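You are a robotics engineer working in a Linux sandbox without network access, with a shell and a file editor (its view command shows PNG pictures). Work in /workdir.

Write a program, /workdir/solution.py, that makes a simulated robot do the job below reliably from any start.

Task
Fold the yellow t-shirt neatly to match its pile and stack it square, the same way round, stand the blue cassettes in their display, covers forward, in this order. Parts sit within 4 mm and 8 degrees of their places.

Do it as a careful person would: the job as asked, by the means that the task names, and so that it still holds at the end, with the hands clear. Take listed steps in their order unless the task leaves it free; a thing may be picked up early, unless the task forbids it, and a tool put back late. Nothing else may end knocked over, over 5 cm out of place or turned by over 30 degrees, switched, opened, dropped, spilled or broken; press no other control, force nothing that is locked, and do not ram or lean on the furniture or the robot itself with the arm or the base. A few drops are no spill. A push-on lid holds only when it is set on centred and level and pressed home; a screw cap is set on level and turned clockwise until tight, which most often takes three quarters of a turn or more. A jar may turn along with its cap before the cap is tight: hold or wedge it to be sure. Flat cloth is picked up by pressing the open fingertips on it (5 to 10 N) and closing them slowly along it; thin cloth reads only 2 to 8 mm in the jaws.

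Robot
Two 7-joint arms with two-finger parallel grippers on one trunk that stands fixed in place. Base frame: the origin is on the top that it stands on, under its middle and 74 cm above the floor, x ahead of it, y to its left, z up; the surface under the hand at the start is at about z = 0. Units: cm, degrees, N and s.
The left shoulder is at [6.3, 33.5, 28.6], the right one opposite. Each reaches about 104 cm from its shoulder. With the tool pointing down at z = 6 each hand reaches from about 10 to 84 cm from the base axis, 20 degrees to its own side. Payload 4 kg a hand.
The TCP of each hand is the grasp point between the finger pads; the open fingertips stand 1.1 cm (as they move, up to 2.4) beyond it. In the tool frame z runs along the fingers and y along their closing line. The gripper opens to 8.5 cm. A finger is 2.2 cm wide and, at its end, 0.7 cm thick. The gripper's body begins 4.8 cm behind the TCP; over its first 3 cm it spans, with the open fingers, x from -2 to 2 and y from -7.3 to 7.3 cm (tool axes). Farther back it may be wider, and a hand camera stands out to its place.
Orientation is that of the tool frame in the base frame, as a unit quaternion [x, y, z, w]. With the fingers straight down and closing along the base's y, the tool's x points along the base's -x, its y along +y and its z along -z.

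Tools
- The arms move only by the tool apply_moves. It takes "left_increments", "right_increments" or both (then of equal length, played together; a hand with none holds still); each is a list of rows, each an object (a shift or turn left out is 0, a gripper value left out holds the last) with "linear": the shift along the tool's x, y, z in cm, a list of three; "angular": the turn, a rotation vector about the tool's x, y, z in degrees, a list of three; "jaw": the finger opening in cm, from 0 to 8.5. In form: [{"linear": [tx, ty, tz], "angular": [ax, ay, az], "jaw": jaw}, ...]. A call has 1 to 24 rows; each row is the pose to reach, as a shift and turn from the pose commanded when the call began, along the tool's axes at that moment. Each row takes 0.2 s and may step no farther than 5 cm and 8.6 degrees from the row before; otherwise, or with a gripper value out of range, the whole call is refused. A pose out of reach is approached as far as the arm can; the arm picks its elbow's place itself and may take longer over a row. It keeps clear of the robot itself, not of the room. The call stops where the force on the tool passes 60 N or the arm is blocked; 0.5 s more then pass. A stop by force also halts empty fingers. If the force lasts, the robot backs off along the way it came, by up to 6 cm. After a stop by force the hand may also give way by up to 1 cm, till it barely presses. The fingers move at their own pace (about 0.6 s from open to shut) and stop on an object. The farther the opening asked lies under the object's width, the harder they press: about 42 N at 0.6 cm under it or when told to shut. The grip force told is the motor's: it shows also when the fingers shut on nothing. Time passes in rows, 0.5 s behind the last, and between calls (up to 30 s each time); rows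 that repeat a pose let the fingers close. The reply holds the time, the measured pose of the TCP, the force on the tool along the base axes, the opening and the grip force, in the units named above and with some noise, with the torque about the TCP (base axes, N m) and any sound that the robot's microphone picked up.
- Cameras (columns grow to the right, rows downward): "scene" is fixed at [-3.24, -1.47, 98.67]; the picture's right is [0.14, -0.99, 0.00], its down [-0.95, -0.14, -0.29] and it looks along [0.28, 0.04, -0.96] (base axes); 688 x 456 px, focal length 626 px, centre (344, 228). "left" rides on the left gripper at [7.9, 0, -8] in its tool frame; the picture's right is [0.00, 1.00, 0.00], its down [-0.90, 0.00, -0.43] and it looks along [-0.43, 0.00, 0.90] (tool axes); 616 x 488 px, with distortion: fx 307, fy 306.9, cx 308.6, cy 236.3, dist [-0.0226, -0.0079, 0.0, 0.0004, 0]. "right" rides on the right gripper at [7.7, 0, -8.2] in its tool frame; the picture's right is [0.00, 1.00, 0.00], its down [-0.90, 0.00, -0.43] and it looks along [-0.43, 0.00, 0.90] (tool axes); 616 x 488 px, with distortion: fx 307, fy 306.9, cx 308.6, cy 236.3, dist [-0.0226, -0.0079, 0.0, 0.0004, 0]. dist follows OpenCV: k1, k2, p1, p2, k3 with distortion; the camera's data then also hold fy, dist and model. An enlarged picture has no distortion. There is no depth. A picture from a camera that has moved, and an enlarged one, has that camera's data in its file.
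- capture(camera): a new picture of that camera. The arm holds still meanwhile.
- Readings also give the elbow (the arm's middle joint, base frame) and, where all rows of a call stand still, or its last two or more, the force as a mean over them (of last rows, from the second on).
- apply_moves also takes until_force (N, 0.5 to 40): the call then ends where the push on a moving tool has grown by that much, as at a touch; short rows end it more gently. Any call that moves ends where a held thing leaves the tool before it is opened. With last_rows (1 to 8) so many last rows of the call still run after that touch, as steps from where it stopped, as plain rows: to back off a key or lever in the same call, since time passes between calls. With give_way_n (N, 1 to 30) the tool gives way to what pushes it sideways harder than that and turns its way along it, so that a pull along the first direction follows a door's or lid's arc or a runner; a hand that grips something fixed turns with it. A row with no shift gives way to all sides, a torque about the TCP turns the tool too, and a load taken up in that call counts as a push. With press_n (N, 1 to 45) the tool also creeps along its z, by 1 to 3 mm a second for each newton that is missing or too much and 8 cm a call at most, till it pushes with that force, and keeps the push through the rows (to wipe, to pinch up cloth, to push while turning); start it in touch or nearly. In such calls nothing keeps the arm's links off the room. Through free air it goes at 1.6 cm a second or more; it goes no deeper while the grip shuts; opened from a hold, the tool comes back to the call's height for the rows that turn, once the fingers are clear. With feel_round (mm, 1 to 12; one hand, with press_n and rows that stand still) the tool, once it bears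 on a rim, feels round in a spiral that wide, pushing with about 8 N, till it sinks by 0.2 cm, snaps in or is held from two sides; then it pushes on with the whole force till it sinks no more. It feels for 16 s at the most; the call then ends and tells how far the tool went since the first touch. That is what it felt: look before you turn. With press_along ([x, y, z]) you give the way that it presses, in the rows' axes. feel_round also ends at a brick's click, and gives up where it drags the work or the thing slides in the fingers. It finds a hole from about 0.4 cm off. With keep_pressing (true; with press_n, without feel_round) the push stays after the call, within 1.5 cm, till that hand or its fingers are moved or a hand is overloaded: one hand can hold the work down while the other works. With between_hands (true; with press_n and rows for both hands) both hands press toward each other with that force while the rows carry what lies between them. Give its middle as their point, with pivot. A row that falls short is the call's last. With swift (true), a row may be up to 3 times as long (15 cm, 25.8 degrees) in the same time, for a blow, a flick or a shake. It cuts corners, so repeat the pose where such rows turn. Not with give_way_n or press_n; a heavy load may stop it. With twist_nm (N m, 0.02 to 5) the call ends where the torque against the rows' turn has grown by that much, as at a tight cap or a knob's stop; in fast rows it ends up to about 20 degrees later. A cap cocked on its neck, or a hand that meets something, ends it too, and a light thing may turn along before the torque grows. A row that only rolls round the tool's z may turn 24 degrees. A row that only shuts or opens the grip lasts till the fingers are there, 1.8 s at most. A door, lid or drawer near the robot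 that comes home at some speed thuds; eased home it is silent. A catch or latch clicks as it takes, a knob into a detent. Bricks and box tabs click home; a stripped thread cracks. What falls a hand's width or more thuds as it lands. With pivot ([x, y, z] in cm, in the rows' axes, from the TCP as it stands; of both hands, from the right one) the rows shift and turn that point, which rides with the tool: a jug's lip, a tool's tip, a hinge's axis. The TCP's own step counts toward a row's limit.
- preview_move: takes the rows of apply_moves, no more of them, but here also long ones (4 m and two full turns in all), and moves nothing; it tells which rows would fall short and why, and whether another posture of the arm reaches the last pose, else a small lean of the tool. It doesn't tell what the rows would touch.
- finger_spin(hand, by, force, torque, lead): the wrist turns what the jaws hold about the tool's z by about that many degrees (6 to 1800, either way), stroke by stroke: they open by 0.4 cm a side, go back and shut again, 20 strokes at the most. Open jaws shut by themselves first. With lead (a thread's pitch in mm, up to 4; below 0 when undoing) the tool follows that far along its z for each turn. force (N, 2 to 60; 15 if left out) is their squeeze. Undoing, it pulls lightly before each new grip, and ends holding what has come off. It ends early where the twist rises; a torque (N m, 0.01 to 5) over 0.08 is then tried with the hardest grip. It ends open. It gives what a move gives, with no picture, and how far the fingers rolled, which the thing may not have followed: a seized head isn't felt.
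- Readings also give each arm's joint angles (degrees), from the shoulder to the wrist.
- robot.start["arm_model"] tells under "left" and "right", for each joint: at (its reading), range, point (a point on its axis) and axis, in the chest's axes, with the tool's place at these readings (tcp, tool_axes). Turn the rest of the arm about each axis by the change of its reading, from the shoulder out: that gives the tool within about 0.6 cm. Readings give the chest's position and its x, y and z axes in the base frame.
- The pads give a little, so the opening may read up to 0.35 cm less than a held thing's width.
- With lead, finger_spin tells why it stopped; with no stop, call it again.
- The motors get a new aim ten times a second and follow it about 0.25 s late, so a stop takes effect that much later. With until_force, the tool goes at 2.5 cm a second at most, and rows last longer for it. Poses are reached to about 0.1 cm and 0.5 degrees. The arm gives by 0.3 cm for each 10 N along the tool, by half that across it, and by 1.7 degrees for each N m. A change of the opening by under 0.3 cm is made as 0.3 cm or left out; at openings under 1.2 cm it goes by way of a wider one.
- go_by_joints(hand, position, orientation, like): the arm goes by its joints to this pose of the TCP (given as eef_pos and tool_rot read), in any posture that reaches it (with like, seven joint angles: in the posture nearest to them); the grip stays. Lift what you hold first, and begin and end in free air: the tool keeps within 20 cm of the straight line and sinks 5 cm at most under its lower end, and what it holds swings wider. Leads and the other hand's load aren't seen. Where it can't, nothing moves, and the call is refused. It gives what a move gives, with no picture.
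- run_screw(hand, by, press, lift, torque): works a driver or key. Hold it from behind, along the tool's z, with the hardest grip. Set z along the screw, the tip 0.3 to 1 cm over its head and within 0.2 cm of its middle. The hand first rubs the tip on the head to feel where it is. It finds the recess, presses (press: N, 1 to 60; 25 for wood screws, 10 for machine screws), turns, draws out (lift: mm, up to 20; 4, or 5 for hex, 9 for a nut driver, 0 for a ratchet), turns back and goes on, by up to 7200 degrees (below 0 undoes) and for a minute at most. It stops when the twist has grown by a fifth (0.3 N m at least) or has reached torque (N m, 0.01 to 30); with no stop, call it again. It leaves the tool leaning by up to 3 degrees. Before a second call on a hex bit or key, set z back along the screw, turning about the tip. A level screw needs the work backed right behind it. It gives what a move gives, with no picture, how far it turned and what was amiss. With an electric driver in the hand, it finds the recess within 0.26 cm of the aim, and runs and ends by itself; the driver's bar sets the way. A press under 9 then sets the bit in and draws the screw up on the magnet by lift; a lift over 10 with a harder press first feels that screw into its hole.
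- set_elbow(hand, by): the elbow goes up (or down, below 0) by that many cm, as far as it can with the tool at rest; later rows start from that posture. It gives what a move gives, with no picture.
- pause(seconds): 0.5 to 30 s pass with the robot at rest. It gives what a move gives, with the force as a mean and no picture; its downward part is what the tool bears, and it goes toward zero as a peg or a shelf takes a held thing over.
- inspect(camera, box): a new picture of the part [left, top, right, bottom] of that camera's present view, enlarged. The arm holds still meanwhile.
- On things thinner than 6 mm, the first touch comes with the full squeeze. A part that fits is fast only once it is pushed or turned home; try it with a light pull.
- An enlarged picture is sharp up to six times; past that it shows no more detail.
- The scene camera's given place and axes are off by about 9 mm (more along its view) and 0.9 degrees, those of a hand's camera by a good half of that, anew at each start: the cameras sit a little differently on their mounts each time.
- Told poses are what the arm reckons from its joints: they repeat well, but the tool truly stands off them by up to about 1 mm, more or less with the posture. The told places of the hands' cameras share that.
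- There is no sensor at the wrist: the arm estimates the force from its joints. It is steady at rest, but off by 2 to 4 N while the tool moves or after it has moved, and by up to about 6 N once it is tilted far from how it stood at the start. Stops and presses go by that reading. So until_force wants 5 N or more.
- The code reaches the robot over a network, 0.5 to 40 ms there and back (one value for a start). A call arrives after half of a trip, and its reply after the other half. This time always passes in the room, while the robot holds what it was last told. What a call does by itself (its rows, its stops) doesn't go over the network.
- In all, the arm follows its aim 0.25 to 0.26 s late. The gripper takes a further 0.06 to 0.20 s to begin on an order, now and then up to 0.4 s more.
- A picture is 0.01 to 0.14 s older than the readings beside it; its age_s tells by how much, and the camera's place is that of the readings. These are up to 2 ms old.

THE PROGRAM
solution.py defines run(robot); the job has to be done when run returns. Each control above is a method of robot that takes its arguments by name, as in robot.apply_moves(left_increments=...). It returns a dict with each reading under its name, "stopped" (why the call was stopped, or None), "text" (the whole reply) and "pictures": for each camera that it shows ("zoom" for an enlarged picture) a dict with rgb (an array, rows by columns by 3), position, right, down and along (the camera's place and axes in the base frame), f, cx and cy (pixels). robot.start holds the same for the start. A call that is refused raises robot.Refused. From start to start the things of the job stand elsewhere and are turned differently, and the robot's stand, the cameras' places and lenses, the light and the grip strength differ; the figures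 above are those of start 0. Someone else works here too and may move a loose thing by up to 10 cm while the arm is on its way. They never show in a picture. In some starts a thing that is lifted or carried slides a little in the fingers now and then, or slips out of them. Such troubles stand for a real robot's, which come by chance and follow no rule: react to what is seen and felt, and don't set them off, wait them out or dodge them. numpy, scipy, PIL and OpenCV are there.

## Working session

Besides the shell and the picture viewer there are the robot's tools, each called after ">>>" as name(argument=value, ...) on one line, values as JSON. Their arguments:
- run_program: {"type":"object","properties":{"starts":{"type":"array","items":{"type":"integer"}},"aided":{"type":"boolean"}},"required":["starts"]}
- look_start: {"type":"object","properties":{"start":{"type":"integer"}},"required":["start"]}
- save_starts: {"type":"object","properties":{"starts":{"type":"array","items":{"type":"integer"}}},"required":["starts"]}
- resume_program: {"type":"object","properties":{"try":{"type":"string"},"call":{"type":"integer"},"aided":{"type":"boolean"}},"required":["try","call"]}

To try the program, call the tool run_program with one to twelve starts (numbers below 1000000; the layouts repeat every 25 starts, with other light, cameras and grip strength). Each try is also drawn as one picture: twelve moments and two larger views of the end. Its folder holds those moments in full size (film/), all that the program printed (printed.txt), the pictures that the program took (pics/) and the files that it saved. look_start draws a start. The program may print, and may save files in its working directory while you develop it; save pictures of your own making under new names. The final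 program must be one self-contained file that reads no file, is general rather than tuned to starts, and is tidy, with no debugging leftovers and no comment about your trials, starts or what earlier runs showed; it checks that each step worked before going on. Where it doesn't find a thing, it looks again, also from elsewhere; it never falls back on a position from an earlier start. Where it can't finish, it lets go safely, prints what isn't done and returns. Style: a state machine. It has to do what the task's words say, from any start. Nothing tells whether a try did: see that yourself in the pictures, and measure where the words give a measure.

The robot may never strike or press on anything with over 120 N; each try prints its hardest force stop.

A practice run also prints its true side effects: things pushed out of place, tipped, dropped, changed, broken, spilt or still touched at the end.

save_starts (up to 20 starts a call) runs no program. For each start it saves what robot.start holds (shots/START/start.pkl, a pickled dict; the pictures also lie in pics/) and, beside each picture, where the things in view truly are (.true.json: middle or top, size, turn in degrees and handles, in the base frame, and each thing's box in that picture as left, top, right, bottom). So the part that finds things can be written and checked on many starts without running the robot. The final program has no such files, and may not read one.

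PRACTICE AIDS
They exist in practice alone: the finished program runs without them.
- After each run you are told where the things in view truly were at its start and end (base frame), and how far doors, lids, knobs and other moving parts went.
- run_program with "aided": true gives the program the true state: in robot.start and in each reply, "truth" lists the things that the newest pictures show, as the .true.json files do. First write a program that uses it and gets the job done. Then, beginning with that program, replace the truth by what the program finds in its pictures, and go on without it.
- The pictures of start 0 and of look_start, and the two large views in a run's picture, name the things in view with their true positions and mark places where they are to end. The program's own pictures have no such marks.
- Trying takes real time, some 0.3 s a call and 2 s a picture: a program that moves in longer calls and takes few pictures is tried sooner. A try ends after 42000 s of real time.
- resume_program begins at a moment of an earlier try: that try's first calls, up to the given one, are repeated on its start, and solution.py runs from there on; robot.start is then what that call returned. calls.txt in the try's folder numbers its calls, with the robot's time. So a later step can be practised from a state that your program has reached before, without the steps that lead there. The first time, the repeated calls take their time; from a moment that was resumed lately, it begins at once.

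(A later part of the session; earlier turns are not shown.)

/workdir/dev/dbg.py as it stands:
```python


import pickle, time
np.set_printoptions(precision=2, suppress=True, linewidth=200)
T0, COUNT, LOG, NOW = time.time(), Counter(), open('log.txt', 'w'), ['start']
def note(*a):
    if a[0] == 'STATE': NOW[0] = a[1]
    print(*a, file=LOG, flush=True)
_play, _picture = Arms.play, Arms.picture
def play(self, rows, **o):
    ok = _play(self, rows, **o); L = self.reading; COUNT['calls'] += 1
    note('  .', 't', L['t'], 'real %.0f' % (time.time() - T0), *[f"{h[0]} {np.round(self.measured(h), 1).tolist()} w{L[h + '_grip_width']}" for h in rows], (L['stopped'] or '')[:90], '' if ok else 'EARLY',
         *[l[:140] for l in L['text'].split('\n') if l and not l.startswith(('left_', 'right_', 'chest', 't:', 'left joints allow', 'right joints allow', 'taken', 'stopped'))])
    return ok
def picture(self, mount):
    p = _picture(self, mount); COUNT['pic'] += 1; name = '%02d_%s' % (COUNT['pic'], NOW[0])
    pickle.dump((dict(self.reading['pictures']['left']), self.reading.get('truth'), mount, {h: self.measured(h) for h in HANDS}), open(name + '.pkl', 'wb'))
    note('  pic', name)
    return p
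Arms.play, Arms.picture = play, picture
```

```bash
cd /workdir; ls dev; wc -l dev/*.py | tail -50; cat dev/build.sh
```

```text
build.sh
cam.py
cam_old.py
core.py
dbg.py
e1.py
e2.py
e3.py
e4.py
e5.py
e6.py
job0.py
job2.py
kin.py
last.sh
lib0.py
lib1.py
lib2.py
load.txt
m0.png
m12.png
m24.png
mm.py
mock.py
montage.py
mounts.pkl
mounts2.pkl
mounts3.pkl
prim.py
see0.py
sheet.py
t1.py
t10.py
t11.py
t12.py
t13.py
t14.py
t15.py
t16.py
t17.py
t2.py
t3.py
t5.py
t6.py
t7.py
t8.py
t9.py
tape.py
v.png
v0.png
v1.png
vo.py
   152 dev/cam.py
   163 dev/cam_old.py
   224 dev/core.py
    20 dev/dbg.py
    13 dev/e1.py
    11 dev/e2.py
    30 dev/e3.py
   106 dev/e4.py
    31 dev/e5.py
    42 dev/e6.py
   105 dev/job0.py
   151 dev/job2.py
    46 dev/kin.py
    85 dev/lib0.py
    93 dev/lib1.py
     9 dev/lib2.py
    14 dev/mm.py
    63 dev/mock.py
    20 dev/montage.py
    42 dev/prim.py
    45 dev/see0.py
    11 dev/sheet.py
    11 dev/t1.py
    18 dev/t10.py
    13 dev/t11.py
    12 dev/t12.py
    11 dev/t13.py
    20 dev/t14.py
     8 dev/t15.py
    19 dev/t16.py
     7 dev/t17.py
    18 dev/t2.py
    18 dev/t3.py
    10 dev/t5.py
    21 dev/t6.py
    16 dev/t7.py
    40 dev/t8.py
    11 dev/t9.py
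   131 dev/tape.py
    29 dev/vo.py
  1889 total
cd /workdir/dev; cat core.py cam.py tape.py job0.py job2.py dbg.py > ../solution.py; python3 -c "import ast;ast.parse(open('/workdir/solution.py').read())"
```

```bash
cd /workdir; cat dev/core.py dev/cam.py
```

```text
import itertools
import math
from collections import Counter, namedtuple

import cv2
import numpy as np
from scipy.optimize import least_squares
from scipy.spatial.transform import Rotation

HANDS = ("left", "right")
SHOULDER = {"left": np.array([6.0, 33.0, 28.6]), "right": np.array([6.0, -33.0, 28.6])}
UPPER_ARM, FOREARM, WRIST_TO_TIP = 42.1, 31.4, 33.4
TIP = 2.4                       # shut fingertips beyond the TCP
TOOL_DOWN = np.diag([1.0, -1.0, -1.0])
CAMERA = np.array([7.9, 0, 10.4])       # the left hand's camera in the frame of the fingertips
FREE_VIEW = 8                   # the middle of its view above the fingers lies so many degrees behind their line


def unit(angle):
    return np.array([math.cos(math.radians(angle)), math.sin(math.radians(angle))])


def heading(v):
    return math.degrees(math.atan2(v[1], v[0]))


def nearest_turn(angle, to, period=360):
    return to + (angle - to + period / 2) % period - period / 2


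def norm(v):
    return float(np.linalg.norm(v))


def frame(place, yaw=0.0, pitch=0.0, roll=0.0):
    """A 4 x 4 pose: turned about z, then about its own y, then about its own x."""
    matrix = np.eye(4)
    matrix[:3, :3] = Rotation.from_euler("ZYX", [yaw, pitch, roll], degrees=True).as_matrix()
    matrix[:3, 3] = place
    return matrix


def shifted(change):
    """The 4 x 4 pose of a shift and a rotation vector."""
    matrix = np.eye(4)
    matrix[:3, :3] = Rotation.from_rotvec(change[3:], degrees=True).as_matrix()
    matrix[:3, 3] = change[:3]
    return matrix


def difference(a, b):
    """The shift and the rotation vector that lead from frame a to frame b, in a's axes."""
    matrix = np.linalg.inv(a) @ b
    return np.concatenate([matrix[:3, 3], Rotation.from_matrix(matrix[:3, :3]).as_rotvec(degrees=True)])


def pose(xy, z, cam, lean=(0, 0)):
    """A hand pose: the place of the shut fingertips, the heading of the camera's side of the
    hand, and the way in which the fingers lean from straight down (degrees, along x and y)."""
    return np.array([xy[0], xy[1], z, cam, lean[0], lean[1]], float)


def tool_frames(poses):
    """The TCP positions and tool axes of an array of hand poses."""
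    poses = np.atleast_2d(poses)
    zero = np.zeros(len(poses))
    lean = Rotation.from_rotvec(np.column_stack([poses[:, 5], -poses[:, 4], zero]), degrees=True)
    spin = Rotation.from_rotvec(np.column_stack([zero, zero, poses[:, 3]]), degrees=True)
    axes = (lean * spin).as_matrix() @ TOOL_DOWN
    return poses[:, :3] - TIP * axes[:, :, 2], axes


def hand_frame(hand_pose):
    """A hand pose as a frame at the fingertips: x toward the camera's side, z up the fingers."""
    matrix = frame(hand_pose[:3])
    matrix[:3, :3] = tool_frames(hand_pose)[1][0] @ TOOL_DOWN
    return matrix


def frame_pose(matrix, cam):
    """The hand pose of such a frame, with the heading nearest to `cam`."""
    along = -matrix[:3, 2]
    lean = along[:2] / max(norm(along[:2]), 1e-9) * math.degrees(math.acos(np.clip(-along[2], -1, 1)))
    upright = Rotation.from_rotvec([-lean[1], lean[0], 0], degrees=True).as_matrix() @ matrix[:3, :3]
    return pose(matrix[:2, 3], matrix[2, 3], nearest_turn(heading(upright[:, 0]), cam), lean)


def up(hand_pose, by):
    return hand_pose + [0, 0, by, 0, 0, 0]


def back(hand_pose, by):
    """The pose drawn back along the fingers."""
    return frame_pose(hand_frame(hand_pose) @ frame([0, 0, by]), hand_pose[3])


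def sight(point, distance, cam, slant=0):
    """The hand pose whose camera has the point in the middle of its free view, looking down with that slant."""
    hand_pose = pose((0, 0), 0, cam, (FREE_VIEW + slant) * unit(cam))
    line = np.append(math.sin(math.radians(slant)) * unit(cam), -math.cos(math.radians(slant)))
    hand_pose[:3] = point - distance * line - hand_frame(hand_pose)[:3, :3] @ CAMERA
    return hand_pose


def azimuth(hand, xy):
    return heading(np.asarray(xy[:2]) - SHOULDER[hand][:2])


def in_reach(hand, tips, leans):
    """Whether the elbow and the wrist stay well inside their ranges, with the elbow up."""
    angle = np.radians(np.linalg.norm(leans, axis=-1, keepdims=True))
    along = np.concatenate([np.radians(leans) * np.sinc(angle / np.pi), -np.cos(angle)], axis=-1)
    wrist = tips - WRIST_TO_TIP * along - SHOULDER[hand]
    span = np.linalg.norm(wrist, axis=-1)
    flat = np.linalg.norm(wrist[..., :2], axis=-1)
    bend = np.arccos(np.clip((span ** 2 + FOREARM ** 2 - UPPER_ARM ** 2) / (2 * span * FOREARM), -1, 1))
    slope = np.arctan2(wrist[..., 2], flat) - bend
    forearm = np.concatenate([wrist[..., :2] * (np.cos(slope) / flat)[..., None], np.sin(slope)[..., None]], axis=-1)
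    return (span > 26.3) & (span < 71.5) & (flat > 16) & ((forearm * along).sum(-1) > math.cos(math.radians(108)))


def leaned(hand, poses, way=None):
    """The poses, leaned as little as the arm needs: toward or from its base, or along `way`."""
    poses = np.array(np.atleast_2d(poses))
    if way is None:
        way = poses[:, :2] - SHOULDER[hand][:2]
        way = way / np.linalg.norm(way, axis=1, keepdims=True)
    amounts = np.array(sorted(range(-60, 61), key=abs), float)
    leans = poses[:, None, 4:] + amounts[None, :, None] * np.atleast_2d(way)[:, None, :]
    first = in_reach(hand, poses[:, None, :3], leans).argmax(axis=1)
    poses[:, 4:] = leans[np.arange(len(poses)), first]
    return poses


class Arms:
    """Moves the two hands along paths of poses given in the base frame."""

    def __init__(self, robot):
        self.robot = robot
        self.reading = dict(robot.start)
        self.at = {}
        for hand in HANDS:
            self.at[hand] = pose((0, 0), 0, azimuth(hand, self.reading[hand + "_eef_pos"]))
            self.at[hand] = self.measured(hand)

    def measured(self, hand):
        matrix = frame(self.reading[hand + "_eef_pos"])
        matrix[:3, :3] = Rotation.from_quat(self.reading[hand + "_tool_rot"]).as_matrix() @ TOOL_DOWN
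        return frame_pose(matrix @ frame([0, 0, -TIP]), self.at[hand][3])

    def width(self, hand):
        return self.reading[hand + "_grip_width"]

    def play(self, rows, **options):
        """Plays rows of (pose, jaw) for one hand or both. False if the move ended early."""
        count = max(len(r) for r in rows.values())
        rows = {h: r + [(r[-1][0], None)] * (count - len(r)) for h, r in rows.items()}
        first = 0
        while first < count:
            last = first + 1
            while last < min(count, first + 24) and all(abs(r[last][0][3] - self.at[h][3]) < 150 for h, r in rows.items()):
                last += 1
            increments = {}
            for hand, r in rows.items():
                tcps, axes = tool_frames([self.at[hand]] + [p for p, _ in r[first:last]])
                shifts = (tcps[1:] - tcps[0]) @ axes[0]
                turns = Rotation.from_matrix(axes[0].T @ axes[1:]).as_rotvec(degrees=True)
                increments[hand + "_increments"] = [
                    dict(linear=s.tolist(), angular=t.tolist(), **({} if jaw is None else {"jaw": float(jaw)}))
                    for s, t, (_, jaw) in zip(shifts, turns, r[first:last])]
            self.reading.update(self.robot.apply_moves(**increments, **options))
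            early = bool(self.reading["stopped"])
            for hand, r in rows.items():
                self.at[hand] = r[last - 1][0].copy()
                now = self.measured(hand)
                off, turned = norm(now[:3] - self.at[hand][:3]), norm(now[3:] - self.at[hand][3:])
                if early or "press_n" in options or off > 0.35 or turned > 2:
                    self.at[hand] = now
                early = early or ("press_n" not in options and (off > 1.5 or turned > 6))
            if early:
                return False
            first = last
        return True

    def rows(self, paths, step=4.7, start=None):
        """Cuts the straight legs through the waypoints into rows that the hands play together."""
        legs = max(len(p) for p in paths.values())
        steps = np.broadcast_to(step, legs)
        share = np.linspace(0, 1, 13)[1:, None]
        dense, cost = {}, 0
        for hand, path in paths.items():
            points = [(start or self.at)[hand]] + list(path) + [path[-1]] * (legs - len(path))
            line = np.vstack([a + (b - a) * share for a, b in zip(points, points[1:])])
            dense[hand] = np.vstack([points[0], leaned(hand, line)])
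            tcps, _ = tool_frames(dense[hand])
            shift = np.linalg.norm(np.diff(tcps, axis=0), axis=1) / np.repeat(steps, len(share))
            turn = np.linalg.norm(np.diff(dense[hand][:, 3:], axis=0), axis=1) / 8.0
            cost = np.maximum(cost, np.maximum(shift, turn))
        total = np.concatenate([[0], np.cumsum(cost + 1e-6)])
        marks = np.linspace(0, total[-1], max(1, math.ceil(total[-1])) + 1)[1:]
        return {hand: [(np.array([np.interp(m, total, column) for column in line.T]), None) for m in marks]
                for hand, line in dense.items()}

    def go(self, paths, step=4.7, jaw=None, **options):
        rows = self.rows(paths, step)
        return self.play({h: [(p, jaw) for p, _ in r] for h, r in rows.items()}, **options)

    def repost(self, hand, goal):
        """Goes to the pose by the joints, ending with the elbow up."""
        goal = leaned(hand, goal)[0]
        tcp, axes = tool_frames(goal)
        turn = azimuth(hand, goal)
        side = -1 if hand == "left" else 1
        self.reading.update(self.robot.go_by_joints(
            hand=hand, position=tcp[0].tolist(), orientation=Rotation.from_matrix(axes[0]).as_quat().tolist(),
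            like=[side * turn, 20, 0, 100, 0, 60, side * (goal[3] - turn)]))
        self.at[hand] = goal
        self.at[hand] = self.measured(hand)

    def picture(self, mount):
        """A new picture from the left hand's camera."""
        reply = self.robot.capture(camera="left")
        self.reading.update(reply)
        return Picture(reply["pictures"]["left"], mount)


# ---------------------------------------------------------------- pictures

TABLE_TINT = (-0.2, 0.08)       # log red / green and log green / blue of the table under white light
FINGER_SLOPE = 0.03             # the fingers fill a hand's picture below this slope from its axis


class Picture:
    """A hand camera's picture, undistorted and white-balanced; `mount` corrects the camera's told place."""

    def __init__(self, data, mount):
        self.lens = np.array([[data["f"], 0, data["cx"]], [0, data.get("fy", data["f"]), data["cy"]], [0, 0, 1.0]])
        self.rgb = cv2.undistort(np.ascontiguousarray(data["rgb"]), self.lens, np.array(data.get("dist", [0] * 5), float))
        self.told = np.eye(4)
        self.told[:3] = np.column_stack([data["right"], data["down"], data["along"], data["position"]])
        self.place = self.told @ mount
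        self.grey = cv2.cvtColor(self.rgb, cv2.COLOR_RGB2GRAY).astype(np.float32)
        self.shade = np.log(cv2.GaussianBlur(self.grey, (0, 0), 0.7) + 20)
        red, green, blue = cv2.split(np.log(cv2.GaussianBlur(self.rgb, (0, 0), 0.8).astype(np.float32) + 8))
        self.red, self.warm = red - green, green - blue
        table = (self.red < -0.03) & (self.warm > 0.03) & (green > 4.2)
        self.table_shade = np.median(self.shade[table]) if table.any() else 5.0
        if table.mean() > 0.01:
            self.red += TABLE_TINT[0] - np.median(self.red[table])
            self.warm += TABLE_TINT[1] - np.median(self.warm[table])
        self.clear = np.zeros(self.grey.shape, np.uint8)
        self.clear[8:int(data["cy"] + FINGER_SLOPE * data["f"]), 12:-12] = 1

    def matrix(self, thing, place=None):
        return self.lens @ (np.linalg.inv(self.place if place is None else place) @ thing)[:3]

    def pixels(self, thing, points, place=None):
        """Where points given in the frame `thing` show."""
        matrix = self.matrix(thing, place)
        seen = np.asarray(points, float) @ matrix[:, :3].T + matrix[:, 3]
        return seen[..., :2] / np.maximum(seen[..., 2:], 1e-2)

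    def values(self, image, thing, points):
        return cv2.remap(image, self.pixels(thing, points)[None].astype(np.float32), None, cv2.INTER_LINEAR)[0]

    def covered(self, thing, corners):
        """The mask of the convex body with these corners."""
        hull = cv2.convexHull(np.clip(self.pixels(thing, corners), -3000, 3000).round().astype(np.int32))
        return cv2.fillConvexPoly(np.zeros_like(self.clear), hull, 1)

    def on_level(self, pixel, z):
        """The point at which a pixel's ray comes to the height z."""
        ray = self.place[:3, :3] @ np.linalg.solve(self.lens, [*pixel, 1])
        return self.place[:3, 3] + ray * (z - self.place[2, 3]) / ray[2]

    def view(self, image, plane, half, cell):
        """The image laid on the x-y plane of a frame: rows go along x, columns along y."""
        rows, columns = 2 * np.round(np.divide(half, cell)).astype(int) + 1
        cells = np.array([[0, cell, -cell * (rows // 2)], [cell, 0, -cell * (columns // 2)], [0, 0, 0], [0, 0, 1]])
        return cv2.warpPerspective(image, self.matrix(plane) @ cells, (int(columns), int(rows)),
                                   flags=cv2.INTER_LINEAR | cv2.WARP_INVERSE_MAP)


Line = namedtuple("Line", "x y z half axis sign")       # a level edge; it gets brighter along sign * axis


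def rectangle(x, y, z, half_x, half_y, sign):
    """The lines of a level rectangle that is brighter (1) or darker (-1) than what lies round it."""
    return ([Line(x + side * half_x, y, z, half_y * 0.85, 0, -side * sign) for side in (-1, 1)]
            + [Line(x, y + side * half_y, z, half_x * 0.85, 1, -side * sign) for side in (-1, 1)])


def search(picture, lines, guesses, half, cell=0.15, keep=1):
    """Slides a pattern of lines up to `half` along the x and y of each guessed frame.
    Returns the `keep` best (score, frame) for each guess, the best of all first."""
    margin = np.array([max(abs(line[k]) + line.half * (line.axis != k) for line in lines) for k in (0, 1)]) + 2 * cell
    inner = np.round(np.divide(half, cell)).astype(int)
    weights = np.sqrt([line.half for line in lines])
    found = []
    for guess in guesses:
        slopes, score = {}, 0
        for z in {line.z for line in lines}:
            view, clear = (picture.view(image, guess @ frame([0, 0, z]), half + margin, cell)
                           for image in (picture.shade, picture.clear))
            slope = [cv2.Sobel(view, -1, axis, 1 - axis) * clear for axis in (0, 1)]
            slopes[z] = slope / np.sqrt(slope[0] ** 2 + slope[1] ** 2 + 0.3)
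        for line, weight in zip(lines, weights / weights.sum()):
            count = 2 * int(line.half / cell) + 1
            mean = cv2.blur(slopes[line.z][line.axis], (1, count) if line.axis else (count, 1))
            row, column = np.array(mean.shape) // 2 - inner + np.round(np.divide(line[:2], cell)).astype(int)
            score = score + weight * np.clip(line.sign * mean[row:, column:][:2 * inner[0] + 1, :2 * inner[1] + 1], -0.2, 1)
        for _ in range(keep):
            peak = np.unravel_index(score.argmax(), score.shape)
            found.append((float(score[peak]), guess @ frame([*(peak - inner) * cell, 0])))
            cv2.circle(score, (int(peak[1]), int(peak[0])), int(1.5 / cell), -9, -1)
    return sorted(found, key=lambda pair: -pair[0])


def edge_samples(lines):
    """Points along the lines, each with its line's direction and the way across it to the brighter side."""
    return np.array([(line[:3] + s * np.eye(3)[1 - line.axis], np.eye(3)[1 - line.axis], line.sign * np.eye(3)[line.axis])
                     for line in lines for s in np.linspace(-line.half, line.half, 6 + int(1.5 * line.half))])


def edges_near(picture, thing, samples, reach):
    """For each sample, the picture's edge within `reach` pixels: its place, its normal, whether there is one."""
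    points, along, across = samples.transpose(1, 0, 2)
    at = picture.pixels(thing, points)
    normal = (picture.pixels(thing, points + 0.1 * along) - at)[:, ::-1] * [1, -1]
    normal *= np.sign((normal * (picture.pixels(thing, points + 0.1 * across) - at)).sum(1, keepdims=True))
    normal /= np.linalg.norm(normal, axis=1, keepdims=True) + 1e-9
    steps = np.arange(-reach - 1, reach + 1.1, 0.5)
    grid = at[:, None] + steps[:, None] * normal[:, None]
    profile = np.mean([cv2.remap(picture.grey, (grid + side * normal[:, None, ::-1] * [1, -1]).astype(np.float32), None,
                                 cv2.INTER_LINEAR) for side in (-1, 0, 1)], axis=0)
    slope = profile[:, 3:] - profile[:, :-3]
    peak = slope[:, 1:-1].argmax(axis=1) + 1
    before, top, after = (slope[np.arange(len(at)), peak + k] for k in (-1, 0, 1))
    there = (top > 0.05 * (profile.mean(axis=1) + 20)) & (top >= before) & (top >= after)
    offset = steps[peak] + 0.75 + 0.25 * (before - after) / np.minimum(before - 2 * top + after, -1e-6)
    return at + offset[:, None] * normal, normal, there & (picture.values(picture.clear, thing, points) > 0)


def fit_edges(views, thing, slack, mount_slack=np.zeros(6), reaches=(4, 3, 2, 2)):
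    """Moves a thing, by about `slack` along and about its own axes, till its edges lie on those of the pictures.
    A view is a picture, the samples of the edges, and where the thing seems to be in it.
    Returns the thing's frame, the camera's mount, and the share of the samples in sight that met an edge."""
    pictures, samples, seeming = zip(*views)
    slack = np.concatenate([slack, mount_slack])
    free = np.flatnonzero(slack)
    mount = np.linalg.inv(pictures[0].told) @ pictures[0].place
    values = np.zeros(len(free))

    def solution(values):
        change = np.zeros(12)
        change[free] = values * slack[free]
        return thing @ shifted(change[:6]), mount @ shifted(change[6:])

    def misses(values):
        moved, mounted = solution(values)
        return np.concatenate([((p.pixels(moved, s[there, 0], p.told @ mounted) - at[there]) * normal[there]).sum(1)
                               for p, s, (at, normal, there) in zip(pictures, samples, edges)] + [0.3 * values])

    for reach in reaches:
        edges = [edges_near(*view, reach) for view in zip(pictures, seeming, samples)]
        values = least_squares(misses, values, loss="soft_l1" if reach == reaches[0] else "cauchy",
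                               f_scale=0.5, max_nfev=15).x
        moved, mounted = solution(values)
        seeming = [p.place @ np.linalg.inv(p.told @ mounted) @ moved for p in pictures]
    in_sight = sum(p.values(p.clear, where, s[:, 0]).sum() for p, where, s in zip(pictures, seeming, samples))
    return moved, mounted, (abs(misses(values)[:-len(free)]) < 0.9).sum() / max(in_sight, 12)


def fit(picture, samples, thing, slack, reaches=(4, 3, 2, 2)):
    """The same in one picture: the thing's frame and the share met."""
    return fit_edges([(picture, samples, thing)], thing, slack, reaches=reaches)[::2]
```

```bash
cd /workdir; cat dev/tape.py dev/job0.py
```

```text
# ---------------------------------------------------------------- the stand and the cassettes
# The stand's frame lies on the table under its middle, with x toward its front. A cassette's frame
# lies in its middle, with y toward its cover and z toward its spine.

BOARD_TOP = 0.9
POCKETS = [(6.3 - 4.2 * k, 3.05 + 1.61 * k) for k in range(4)]      # x of the middle, z of the rim
POCKET_HALF, POCKET_DEPTH = (0.98, 5.59), 1.55
STAND_CORNERS = [(x + dx, y, top) for x, z in POCKETS for dx in (-2.1, 2.1) for y in (-6.4, 6.4) for top in (BOARD_TOP, z)]
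CASSETTE_HALF = np.array([5.45, 0.85, 3.5])
CASSETTE_CORNERS = np.array(list(itertools.product((-1, 1), repeat=3))) * CASSETTE_HALF
LABEL_HALF = (5.16, 0.70)
LABEL_LINES = rectangle(0, 0, 3.5, *LABEL_HALF, 1)
STRIPE_LINES = [Line(0, 0.405, 3.5, 4.6, 1, -1), Line(0, 0.578, 3.5, 4.6, 1, 1)]
FAR_SPINE, NEAR_SPINE = edge_samples(LABEL_LINES[:3]), edge_samples(LABEL_LINES[:3] + STRIPE_LINES)
TURNED = frame([0, 0, 0], 180)
GRIP_DEPTH = 2.8                # of the fingertips under a cassette's spine
LEFT_AZIMUTH = -55              # the way in which the left arm reaches to the display


def seat(pocket):
    """The frame of a cassette that stands in a pocket, in the stand's frame."""
    x, rim = POCKETS[pocket]
    return frame([x, 0, rim - POCKET_DEPTH + CASSETTE_HALF[2]], -90)


def stand_lines(filled):
    """The rims of the empty pockets and the labels in the filled ones."""
    return [line for k, (x, rim) in enumerate(POCKETS) for line in (
        rectangle(x, 0, seat(k)[2, 3] + CASSETTE_HALF[2], *LABEL_HALF[::-1], 1) if k in filled
        else rectangle(x, 0, rim, *POCKET_HALF, -1))]


def wood(picture):
    return ((abs(picture.red - 0.23) < 0.15) & (abs(picture.warm - 0.1) < 0.17)).astype(np.uint8)


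def find_stand(picture, filled, heights=(0,)):
    """The stand's frame as it seems in one picture, or None."""
    brown = cv2.morphologyEx(wood(picture) & (picture.shade > 3.7), cv2.MORPH_OPEN, np.ones((3, 3), np.uint8)) & picture.clear
    count, parts, sizes, _ = cv2.connectedComponentsWithStats(cv2.dilate(brown, np.ones((25, 25), np.uint8)))
    if count < 2:
        return None
    brown &= parts == 1 + sizes[1:, cv2.CC_STAT_AREA].argmax()
    x, y, _ = picture.on_level(np.argwhere(brown).mean(axis=0)[::-1], 5.0)
    lines = stand_lines(filled)
    found = search(picture, lines, [frame([x, y, z], yaw) for yaw in range(-48, 49, 4) for z in heights], (7, 6), keep=3)
    _, stand = max(found[:30], key=lambda pair: pair[0] - 1.5 * (
        brown > picture.covered(pair[1], STAND_CORNERS)).sum() / brown.sum())
    stand, met = fit(picture, edge_samples(lines), stand, [1, 1, 1, 1, 1, 2] if len(heights) > 1 else [1, 1, 0.1, 0, 0, 2])
    return stand if met > 0.5 else None


def pocket_empty(picture, stand, pocket):
    x, rim = POCKETS[pocket]
    met = fit(picture, edge_samples(rectangle(x, 0, rim, *POCKET_HALF, -1)), stand, [0.05, 0.05, 0, 0, 0, 0], (2,))[1]
    note('empty', met)
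    return met > 0.5


def stands_in(place, cassette):
    return (abs(difference(place, cassette)) < [0.6, 0.7, 0.35, 5, 3, 5]).all()


def along_spine(y):
    return [(x, y, CASSETTE_HALF[2]) for x in np.linspace(-4.8, 4.8, 20)]


def facing(picture, cassette):
    """The cassette's frame, turned if need be so that the label's blue stripe lies on the side of y."""
    sides = [np.median(picture.values(picture.warm, cassette, along_spine(y))) for y in (-0.5, 0.5)]
    return cassette if sides[1] <= sides[0] else cassette @ TURNED


def far_spine(picture, guess, height_slack):
    """The frame of a level cassette seen from afar near the guess, or None: a white label in a dark border."""
    cassette, met = fit(picture, FAR_SPINE, facing(picture, guess), [1, 1, height_slack, 0, 0, 2], (4, 3, 2))
    margin, border = ([picture.values(picture.shade, cassette, along_spine(y)) for y in ys]
                      for ys in ((-0.6, -0.5, -0.4), (-0.9, -0.8)))
    margin, border = np.max(margin, axis=0), np.min(border, axis=0)
    white = (np.percentile(margin, 15) > picture.table_shade and np.percentile(margin - border, 15) > 0.08
             and -0.19 < np.median(picture.values(picture.red, cassette, along_spine(-0.4))) < 0.08)
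    note('far', round(met, 2), white, difference(guess, cassette))
    return cassette if met > 0.86 and white and norm(difference(guess, cassette)[:3]) < 1.5 else None


def find_spines(picture, known):
    """The frames of the cassettes that stand upright on the board or the table, apart from the known ones."""
    x, y, _ = picture.on_level((picture.lens[0, 2], picture.lens[1, 2] / 2), 7.5)
    guesses = [frame([x, y, floor + CASSETTE_HALF[2]], yaw) for yaw in range(-90, 90, 3) for floor in (BOARD_TOP, 0)]
    found = []
    for score, guess in search(picture, LABEL_LINES, guesses, (28, 28), 0.18, keep=5):
        if score > 0.6 and all((abs(difference(other, guess)[:2]) > [8, 1.5]).any() for other in known + found):
            cassette = far_spine(picture, guess, 0.5)
            found += [] if cassette is None else [cassette]
    return found


def near_spine(picture, guess, half, turns=(np.eye(4),)):
    """The frame of a cassette seen from close by within `half` of the guess, perhaps tipped toward one end; or None."""
    clear = picture.clear
    picture.clear = clear | picture.covered(guess, CASSETTE_CORNERS[1::2] * [1.4, 1.5, 1])
    guesses = [guess @ frame([0, 0, z], yaw, pitch) for z in np.arange(-half[2], half[2] + 0.01, 0.25)
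               for yaw in (-2, 0, 2) for pitch in range(-15, 16, 3)]
    fits = [fit(picture, NEAR_SPINE, cassette @ turn, [1, 0.5, 1, 0, 5, 1], (5, 4, 3, 2))
            for _, cassette in search(picture, LABEL_LINES, guesses, half[:2], 0.1)[:5] for turn in turns]
    picture.clear = clear
    cassette, met = max(fits, key=lambda pair: pair[1])
    note('spine', round(met, 2), difference(guess, cassette))
    return cassette if met > 0.8 and (abs(difference(guess, cassette)[:3]) < np.add(half, 0.7)).all() else None


def levelled(thing):
    return frame([*thing[:2, 3], 0], heading(thing[:2, 0]))


def spine_grip(cassette):
    """The hand pose that holds a cassette by its faces from the spine's side."""
    grips = [frame_pose(cassette @ turn @ frame([0, 0, CASSETTE_HALF[2] - GRIP_DEPTH]), LEFT_AZIMUTH)
             for turn in (np.eye(4), TURNED)]
    return grips[0] if abs(grips[0][3] - LEFT_AZIMUTH) < 150 else grips[1]


def in_jaws(held):
    """A cassette's frame in the hand's, as the flat jaws force it: midway between them and parallel to them."""
    along = held[:3, 0] * [1, 0, 1] / norm(held[[0, 2], 0])
    across = np.array([0, np.sign(held[1, 1]), 0])
    squared = frame(held[:3, 3] * [1, 0, 1])
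    squared[:3, :3] = np.column_stack([along, across, np.cross(along, across)])
    return squared


# ---------------------------------------------------------------- the job

class Trouble(Exception):
    """A step did not work; the state machine lets go and looks again."""


PARKED = pose((40, -52), 28, -30)       # the right hand while the left one works alone
FREE_SPOT = (37, 0)                     # bare table beside the display
POCKET_AIMS = [(-0.13, 0), (-0.2, -0.08), (-0.2, 0.08), (0, 0), (-0.3, 0), (0.1, 0)]     # along and across a pocket
CALIBRATION_VIEWS = [(0, 23, -180, 15), (-6, 24, -200, 0), (-7, 24, -90, 0), (0, 22, -90, 25), (9, 23, -90, 0), (4, 21, -30, 0)]
STAND_VIEWS = [(30, -19), (30, -4), (30, -34), (14, -19), (44, -19)]


class Job:
    """The state machine. Each state is a method that returns the next state, or None at the end."""

    def __init__(self, robot):
        self.robot, self.arms = robot, Arms(robot)
        self.mount, self.calibrated = np.eye(4), False
        self.stand, self.filled, self.seated = frame([22, -20, 0]), [], set()
        self.cassette = self.held = None
        self.visits = Counter()
        self.undone = ["the t-shirt is not stacked", "the cassettes are not all in the display"]
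        self.recovery = None

    def run(self):
        state = self.prepare
        while state:
            self.visits[state.__name__] += 1
            if self.visits[state.__name__] > 9: state = self.finish
            note('STATE', state.__name__)
            try:
                state = state()
            except (Trouble, self.robot.Refused) as trouble:
                print(f"{state.__name__}: {trouble}")
                note('TROUBLE', trouble)
                state = self.recovery if state != self.recovery else None
        print("Not done: " + "; ".join(self.undone) if self.undone else "Done.")

    # ---- shared steps

    def move(self, paths, step=4.7, **options):
        if not self.arms.go(paths, step, **options):
            raise Trouble(self.arms.reading["stopped"] or "a hand fell short of its goal")

    def left(self, *path, **options):
        self.move({"left": list(path)}, **options)

    def touch(self, goal, force=6, step=0.5):
        """Moves the left hand toward the goal till it touches something. True if it did."""
        return not self.arms.go({"left": [goal]}, step, until_force=force)

    def jaw(self, opening):
        self.arms.play({"left": [(self.arms.at["left"], opening)] * 2})
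        return self.arms.width("left")

    def travel(self, goal, height, **options):
        """Takes the left hand to the goal, crossing over at `height` or above."""
        at = self.arms.at["left"]
        self.left(up(at, max(0, height - at[2])), up(goal, max(0, height - goal[2])), goal, **options)

    def look(self, point, distance, cam, slant=0, jaw=8.5):
        if self.arms.at["left"][2] < 14:
            self.left(up(self.arms.at["left"], 16 - self.arms.at["left"][2]))
        self.arms.go({"left": [sight(np.array(point, float), distance, cam, slant)]}, jaw=jaw)
        return self.arms.picture(self.mount)

    def hand(self):
        return hand_frame(self.arms.measured("left"))

    # ---- getting ready

    def prepare(self):
        """Brings both arms into the posture with the elbow up."""
        waiting = [("right", PARKED), ("left", pose((30, 10), 32, -30))]
        for hand, goal in waiting:
            try:
                self.arms.repost(hand, goal)
            except self.robot.Refused:
                if len(waiting) < 4:
                    waiting.append((hand, goal))
        self.recovery = self.put_down
        self.calibrate()
        return self.survey_cassettes

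    def calibrate(self):
        """Finds the stand, and from views of it from several sides how the left camera truly sits."""
        samples = edge_samples(stand_lines([]))
        for x, y in STAND_VIEWS:
            picture = self.look((x, y, 6), 34, -90)
            first = find_stand(picture, [], (-1.5, 0, 1.5))
            if first is None:
                continue
            views = [(picture, samples, first)]
            for aside, distance, cam, slant in CALIBRATION_VIEWS:
                picture = self.look((*first[:2, 3] + aside * unit(cam + 90), 5.5), distance, cam, slant)
                views.append((picture, samples, find_stand(picture, [], (-1.5, 0, 1.5))))
            views = [view for view in views if view[2] is not None]
            stand, mount, met = fit_edges(views, levelled(first), [2, 2, 0, 0, 0, 3], np.ones(6))
            note('calibrated', len(views), met, difference(np.eye(4), mount), difference(np.eye(4), stand))
            if len(views) > 3 and met > 0.75:
                self.stand, self.mount, self.calibrated = stand, mount, True
                return
```

```bash
cd /workdir; cat dev/job2.py dev/dbg.py dev/lib2.py dev/sheet.py
```

```text
    # ---- the cassettes

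    def see_stand(self, picture):
        """Follows the stand in this picture, with the cassettes in it. False if it is not where it was."""
        clear = picture.clear
        for k in self.filled:
            place = self.stand @ seat(k)
            faces = picture.covered(place, CASSETTE_CORNERS) > picture.covered(place, CASSETTE_CORNERS[1::2] * [1.1, 1.5, 1])
            picture.clear = picture.clear & ~faces
        empty = [line for line in stand_lines(self.filled) if line in stand_lines([])]
        stand, met = fit(picture, edge_samples(empty or stand_lines(self.filled)), self.stand,
                         [0.5, 0.5, 0.02, 0, 0, 1], (5, 3, 2, 2))
        picture.clear = clear
        note('stand', round(met, 2), difference(self.stand, stand))
        if met > 0.7:
            self.stand = levelled(stand)
        return met > 0.7

    def locate_stand(self):
        """Looks for the stand, first where it was. Returns the picture that shows it."""
        for x, y in [self.stand[:2, 3] + 3 * self.stand[:2, 0]] + STAND_VIEWS:
            picture = self.look((x, y, 8), 32, -90)
            if self.see_stand(picture):
                return picture
            for filled in [self.filled] + [list(range(count)) for count in range(5)]:
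                stand = find_stand(picture, filled)
                if stand is not None:
                    self.stand = levelled(stand)
                    return picture
        raise Trouble("the display is not to be seen")

    def survey_cassettes(self):
        """Sees which pockets are filled and where the other cassettes are, and picks the next one."""
        picture = self.locate_stand()
        places = [self.stand @ seat(k) for k in range(len(POCKETS))]
        spines = [far_spine(picture, search(picture, LABEL_LINES, [place], (0.5, 0.7), 0.1)[0][1], 1) for place in places]
        self.filled = [k for k, spine in enumerate(spines) if spine is not None]
        self.seated &= set(self.filled)
        loose = [spines[k] for k in self.filled if k not in self.seated]
        if len(self.filled) == len(POCKETS) and not loose:
            self.undone.pop()
            return self.finish
        for view in [None] + STAND_VIEWS:
            if not loose:
                picture = picture if view is None else self.look((*view, 8), 32, -90)
                loose = [cassette for cassette in find_spines(picture, [places[k] for k in self.filled])
                         if (abs(difference(self.stand, cassette)[:2]) > [8.4, 6.4]).any()]
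        note('survey', self.filled, [difference(np.eye(4), c)[[0, 1, 2, 5]] for c in loose])
        if not loose:
            return self.seek_fallen
        self.cassette = max(loose, key=lambda c: c[1, 3] + 20 * min(
            [4] + [norm(c[:3, 3] - other[:3, 3]) for other in loose if other is not c]))
        return self.take_cassette

    def top(self):
        """The height of the highest thing in the stand."""
        return max([POCKETS[-1][1]] + [seat(k)[2, 3] + CASSETTE_HALF[2] for k in self.filled])

    def take_cassette(self):
        """Grips the cassette by its faces from above, once a close look shows it still there."""
        for _ in range(4):
            self.travel(back(spine_grip(self.cassette), GRIP_DEPTH + 3.5), self.top() + 3, jaw=3.4)
            cassette = near_spine(self.arms.picture(self.mount), self.cassette, (1.5, 1.2, 1.0), (np.eye(4), TURNED))
            if cassette is None:
                raise Trouble("the cassette is no longer there")
            moved, self.cassette = abs(difference(self.cassette, cassette)), cassette
            if (moved < [0.7, 0.5, 1.5, 5, 5, 3]).all():
                break
        else:
            raise Trouble("the cassette's place is unclear")
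        for k in self.filled:
            if stands_in(self.stand @ seat(k), cassette):
                self.seated.add(k)
                return self.survey_cassettes
        self.filled = [k for k in self.filled if norm(difference(self.stand @ seat(k), cassette)[:2]) > 1.5]
        self.left(back(spine_grip(cassette), GRIP_DEPTH + 1))
        if self.touch(spine_grip(cassette), 8):
            raise Trouble("the fingers met something beside the cassette")
        if abs(self.jaw(1.2) - 2 * CASSETTE_HALF[1]) > 0.3:
            raise Trouble("the fingers did not shut on the cassette")
        self.held = in_jaws(np.linalg.inv(self.hand()) @ cassette)
        return self.insert_cassette

    def see_held(self):
        """Measures how the cassette sits in the fingers. Returns the picture, with the cassette masked."""
        picture, hand = self.arms.picture(self.mount), self.hand()
        cassette = near_spine(picture, hand @ in_jaws(self.held) @ frame([0, 0, -0.5]), (1.8, 0.4, 1.25))
        if cassette is None or self.arms.width("left") < 1.4:
            raise Trouble("the cassette is not rightly in the fingers")
        self.held = np.linalg.inv(hand) @ cassette
        note('held', difference(np.eye(4), self.held))
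        picture.clear = picture.clear & (1 - picture.covered(cassette, CASSETTE_CORNERS * [1.03, 1.15, 1]))
        return picture

    def carrying(self, cassette):
        """The hand pose that brings the held cassette to this frame."""
        return frame_pose(cassette @ np.linalg.inv(self.held), LEFT_AZIMUTH)

    def insert_cassette(self):
        """Carries the cassette to the first empty pocket, sights both there, and lowers it till it stands."""
        pocket = min(set(range(len(POCKETS))) - set(self.filled))
        for aim in POCKET_AIMS:
            clearance = self.top() + 1.2 + CASSETTE_HALF[2] - seat(pocket)[2, 3]
            beside = self.carrying(self.stand @ frame([-4.2, 0, clearance]) @ seat(pocket))
            self.travel(beside, beside[2])
            picture = self.see_held()
            if not self.see_stand(picture) or not pocket_empty(picture, self.stand, pocket):
                raise Trouble("the empty pocket is not where it was")
            place = self.stand @ seat(pocket)
            self.travel(up(self.carrying(place @ frame([*aim, 0])), POCKET_DEPTH + 1.2), beside[2])
            self.see_held()
            goal = self.carrying(place @ frame([*aim, 0]))
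            self.left(up(goal, POCKET_DEPTH + 0.6))
            note('aim', aim, 'off', self.arms.measured("left") - goal)
            self.touch(up(goal, -0.7), step=0.4)
            self.see_held()
            note('down', difference(place, self.hand() @ self.held))
            if stands_in(place, self.hand() @ self.held):
                self.filled.append(pocket)
                self.seated.add(pocket)
                self.release()
                return self.survey_cassettes
        raise Trouble("the cassette does not go into its pocket")

    def release(self):
        self.held = None
        self.jaw(min(8.5, max(2.8, self.arms.width("left") + 1.1)))
        self.left(back(self.arms.at["left"], 5))

    def put_down(self):
        """After a trouble: stands a cassette that is still held on the free table, and draws the hand up."""
        if self.held is not None and self.arms.width("left") > 1.4:
            spot = self.carrying(frame([*FREE_SPOT, CASSETTE_HALF[2]]))
            self.travel(up(spot, 2.5), self.top() + 7)
            self.touch(up(spot, -2))
        self.release()
        return self.survey_cassettes

    def seek_fallen(self):
        for cam, slant in ((-90, 0), (-180, 25), (0, 20), (-90, 30)):
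            self.look((38, -19, 2), 28, cam, slant)
        return self.finish

    def finish(self):
        """Takes the hands clear."""
        self.travel(pose((34, 10), 30, -30), 20, jaw=8.5)


def run(robot):
    Job(robot).run()


import pickle, time
np.set_printoptions(precision=2, suppress=True, linewidth=200)
T0, COUNT, LOG, NOW = time.time(), Counter(), open('log.txt', 'w'), ['start']
def note(*a):
    if a[0] == 'STATE': NOW[0] = a[1]
    print(*a, file=LOG, flush=True)
_play, _picture = Arms.play, Arms.picture
def play(self, rows, **o):
    ok = _play(self, rows, **o); L = self.reading; COUNT['calls'] += 1
    note('  .', 't', L['t'], 'real %.0f' % (time.time() - T0), *[f"{h[0]} {np.round(self.measured(h), 1).tolist()} w{L[h + '_grip_width']}" for h in rows], (L['stopped'] or '')[:90], '' if ok else 'EARLY',
         *[l[:140] for l in L['text'].split('\n') if l and not l.startswith(('left_', 'right_', 'chest', 't:', 'left joints allow', 'right joints allow', 'taken', 'stopped'))])
    return ok
def picture(self, mount):
    p = _picture(self, mount); COUNT['pic'] += 1; name = '%02d_%s' % (COUNT['pic'], NOW[0])
    pickle.dump((dict(self.reading['pictures']['left']), self.reading.get('truth'), mount, {h: self.measured(h) for h in HANDS}), open(name + '.pkl', 'wb'))
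    note('  pic', name)
    return p
Arms.play, Arms.picture = play, picture
import pickle,time,glob,re,sys
def note(*a): pass
exec(''.join(open('/workdir/dev/'+f).read() for f in ('core.py','cam.py','tape.py')))
np.set_printoptions(precision=2,suppress=True,linewidth=190)
def load(f):
    d,tr,mount,hands=pickle.load(open(f,'rb')); return Picture(d,mount),tr,hand_frame(hands['left'])
def true_stand(tr):
    st=[t for t in tr if 'stand' in t['name']]
    return frame([*st[0]['centre'][:2],0],st[0]['yaw']-90) if st else None
import sys,pickle,cv2,numpy as np
# sheet.py cols scale pkl... -> dev/v.png
cols,sc=int(sys.argv[1]),float(sys.argv[2]); ims=[]
for f in sys.argv[3:]:
    im=pickle.load(open(f,'rb'))[0]['rgb'][:,:,::-1].copy() if f.endswith('pkl') else cv2.imread(f)
    im=cv2.resize(im,None,fx=sc,fy=sc,interpolation=cv2.INTER_AREA if sc<1 else cv2.INTER_CUBIC)
    cv2.putText(im,'/'.join(f.split('/')[-2:])[:-4],(4,14),0,0.45,(0,0,255),1); ims.append(im)
H=max(i.shape[0] for i in ims); W=max(i.shape[1] for i in ims); rows=-(-len(ims)//cols)
M=np.zeros((rows*H,cols*W,3),np.uint8)
for k,im in enumerate(ims): M[k//cols*H:k//cols*H+im.shape[0],k%cols*W:k%cols*W+im.shape[1]]=im
cv2.imwrite('/workdir/dev/v.png',M)
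```

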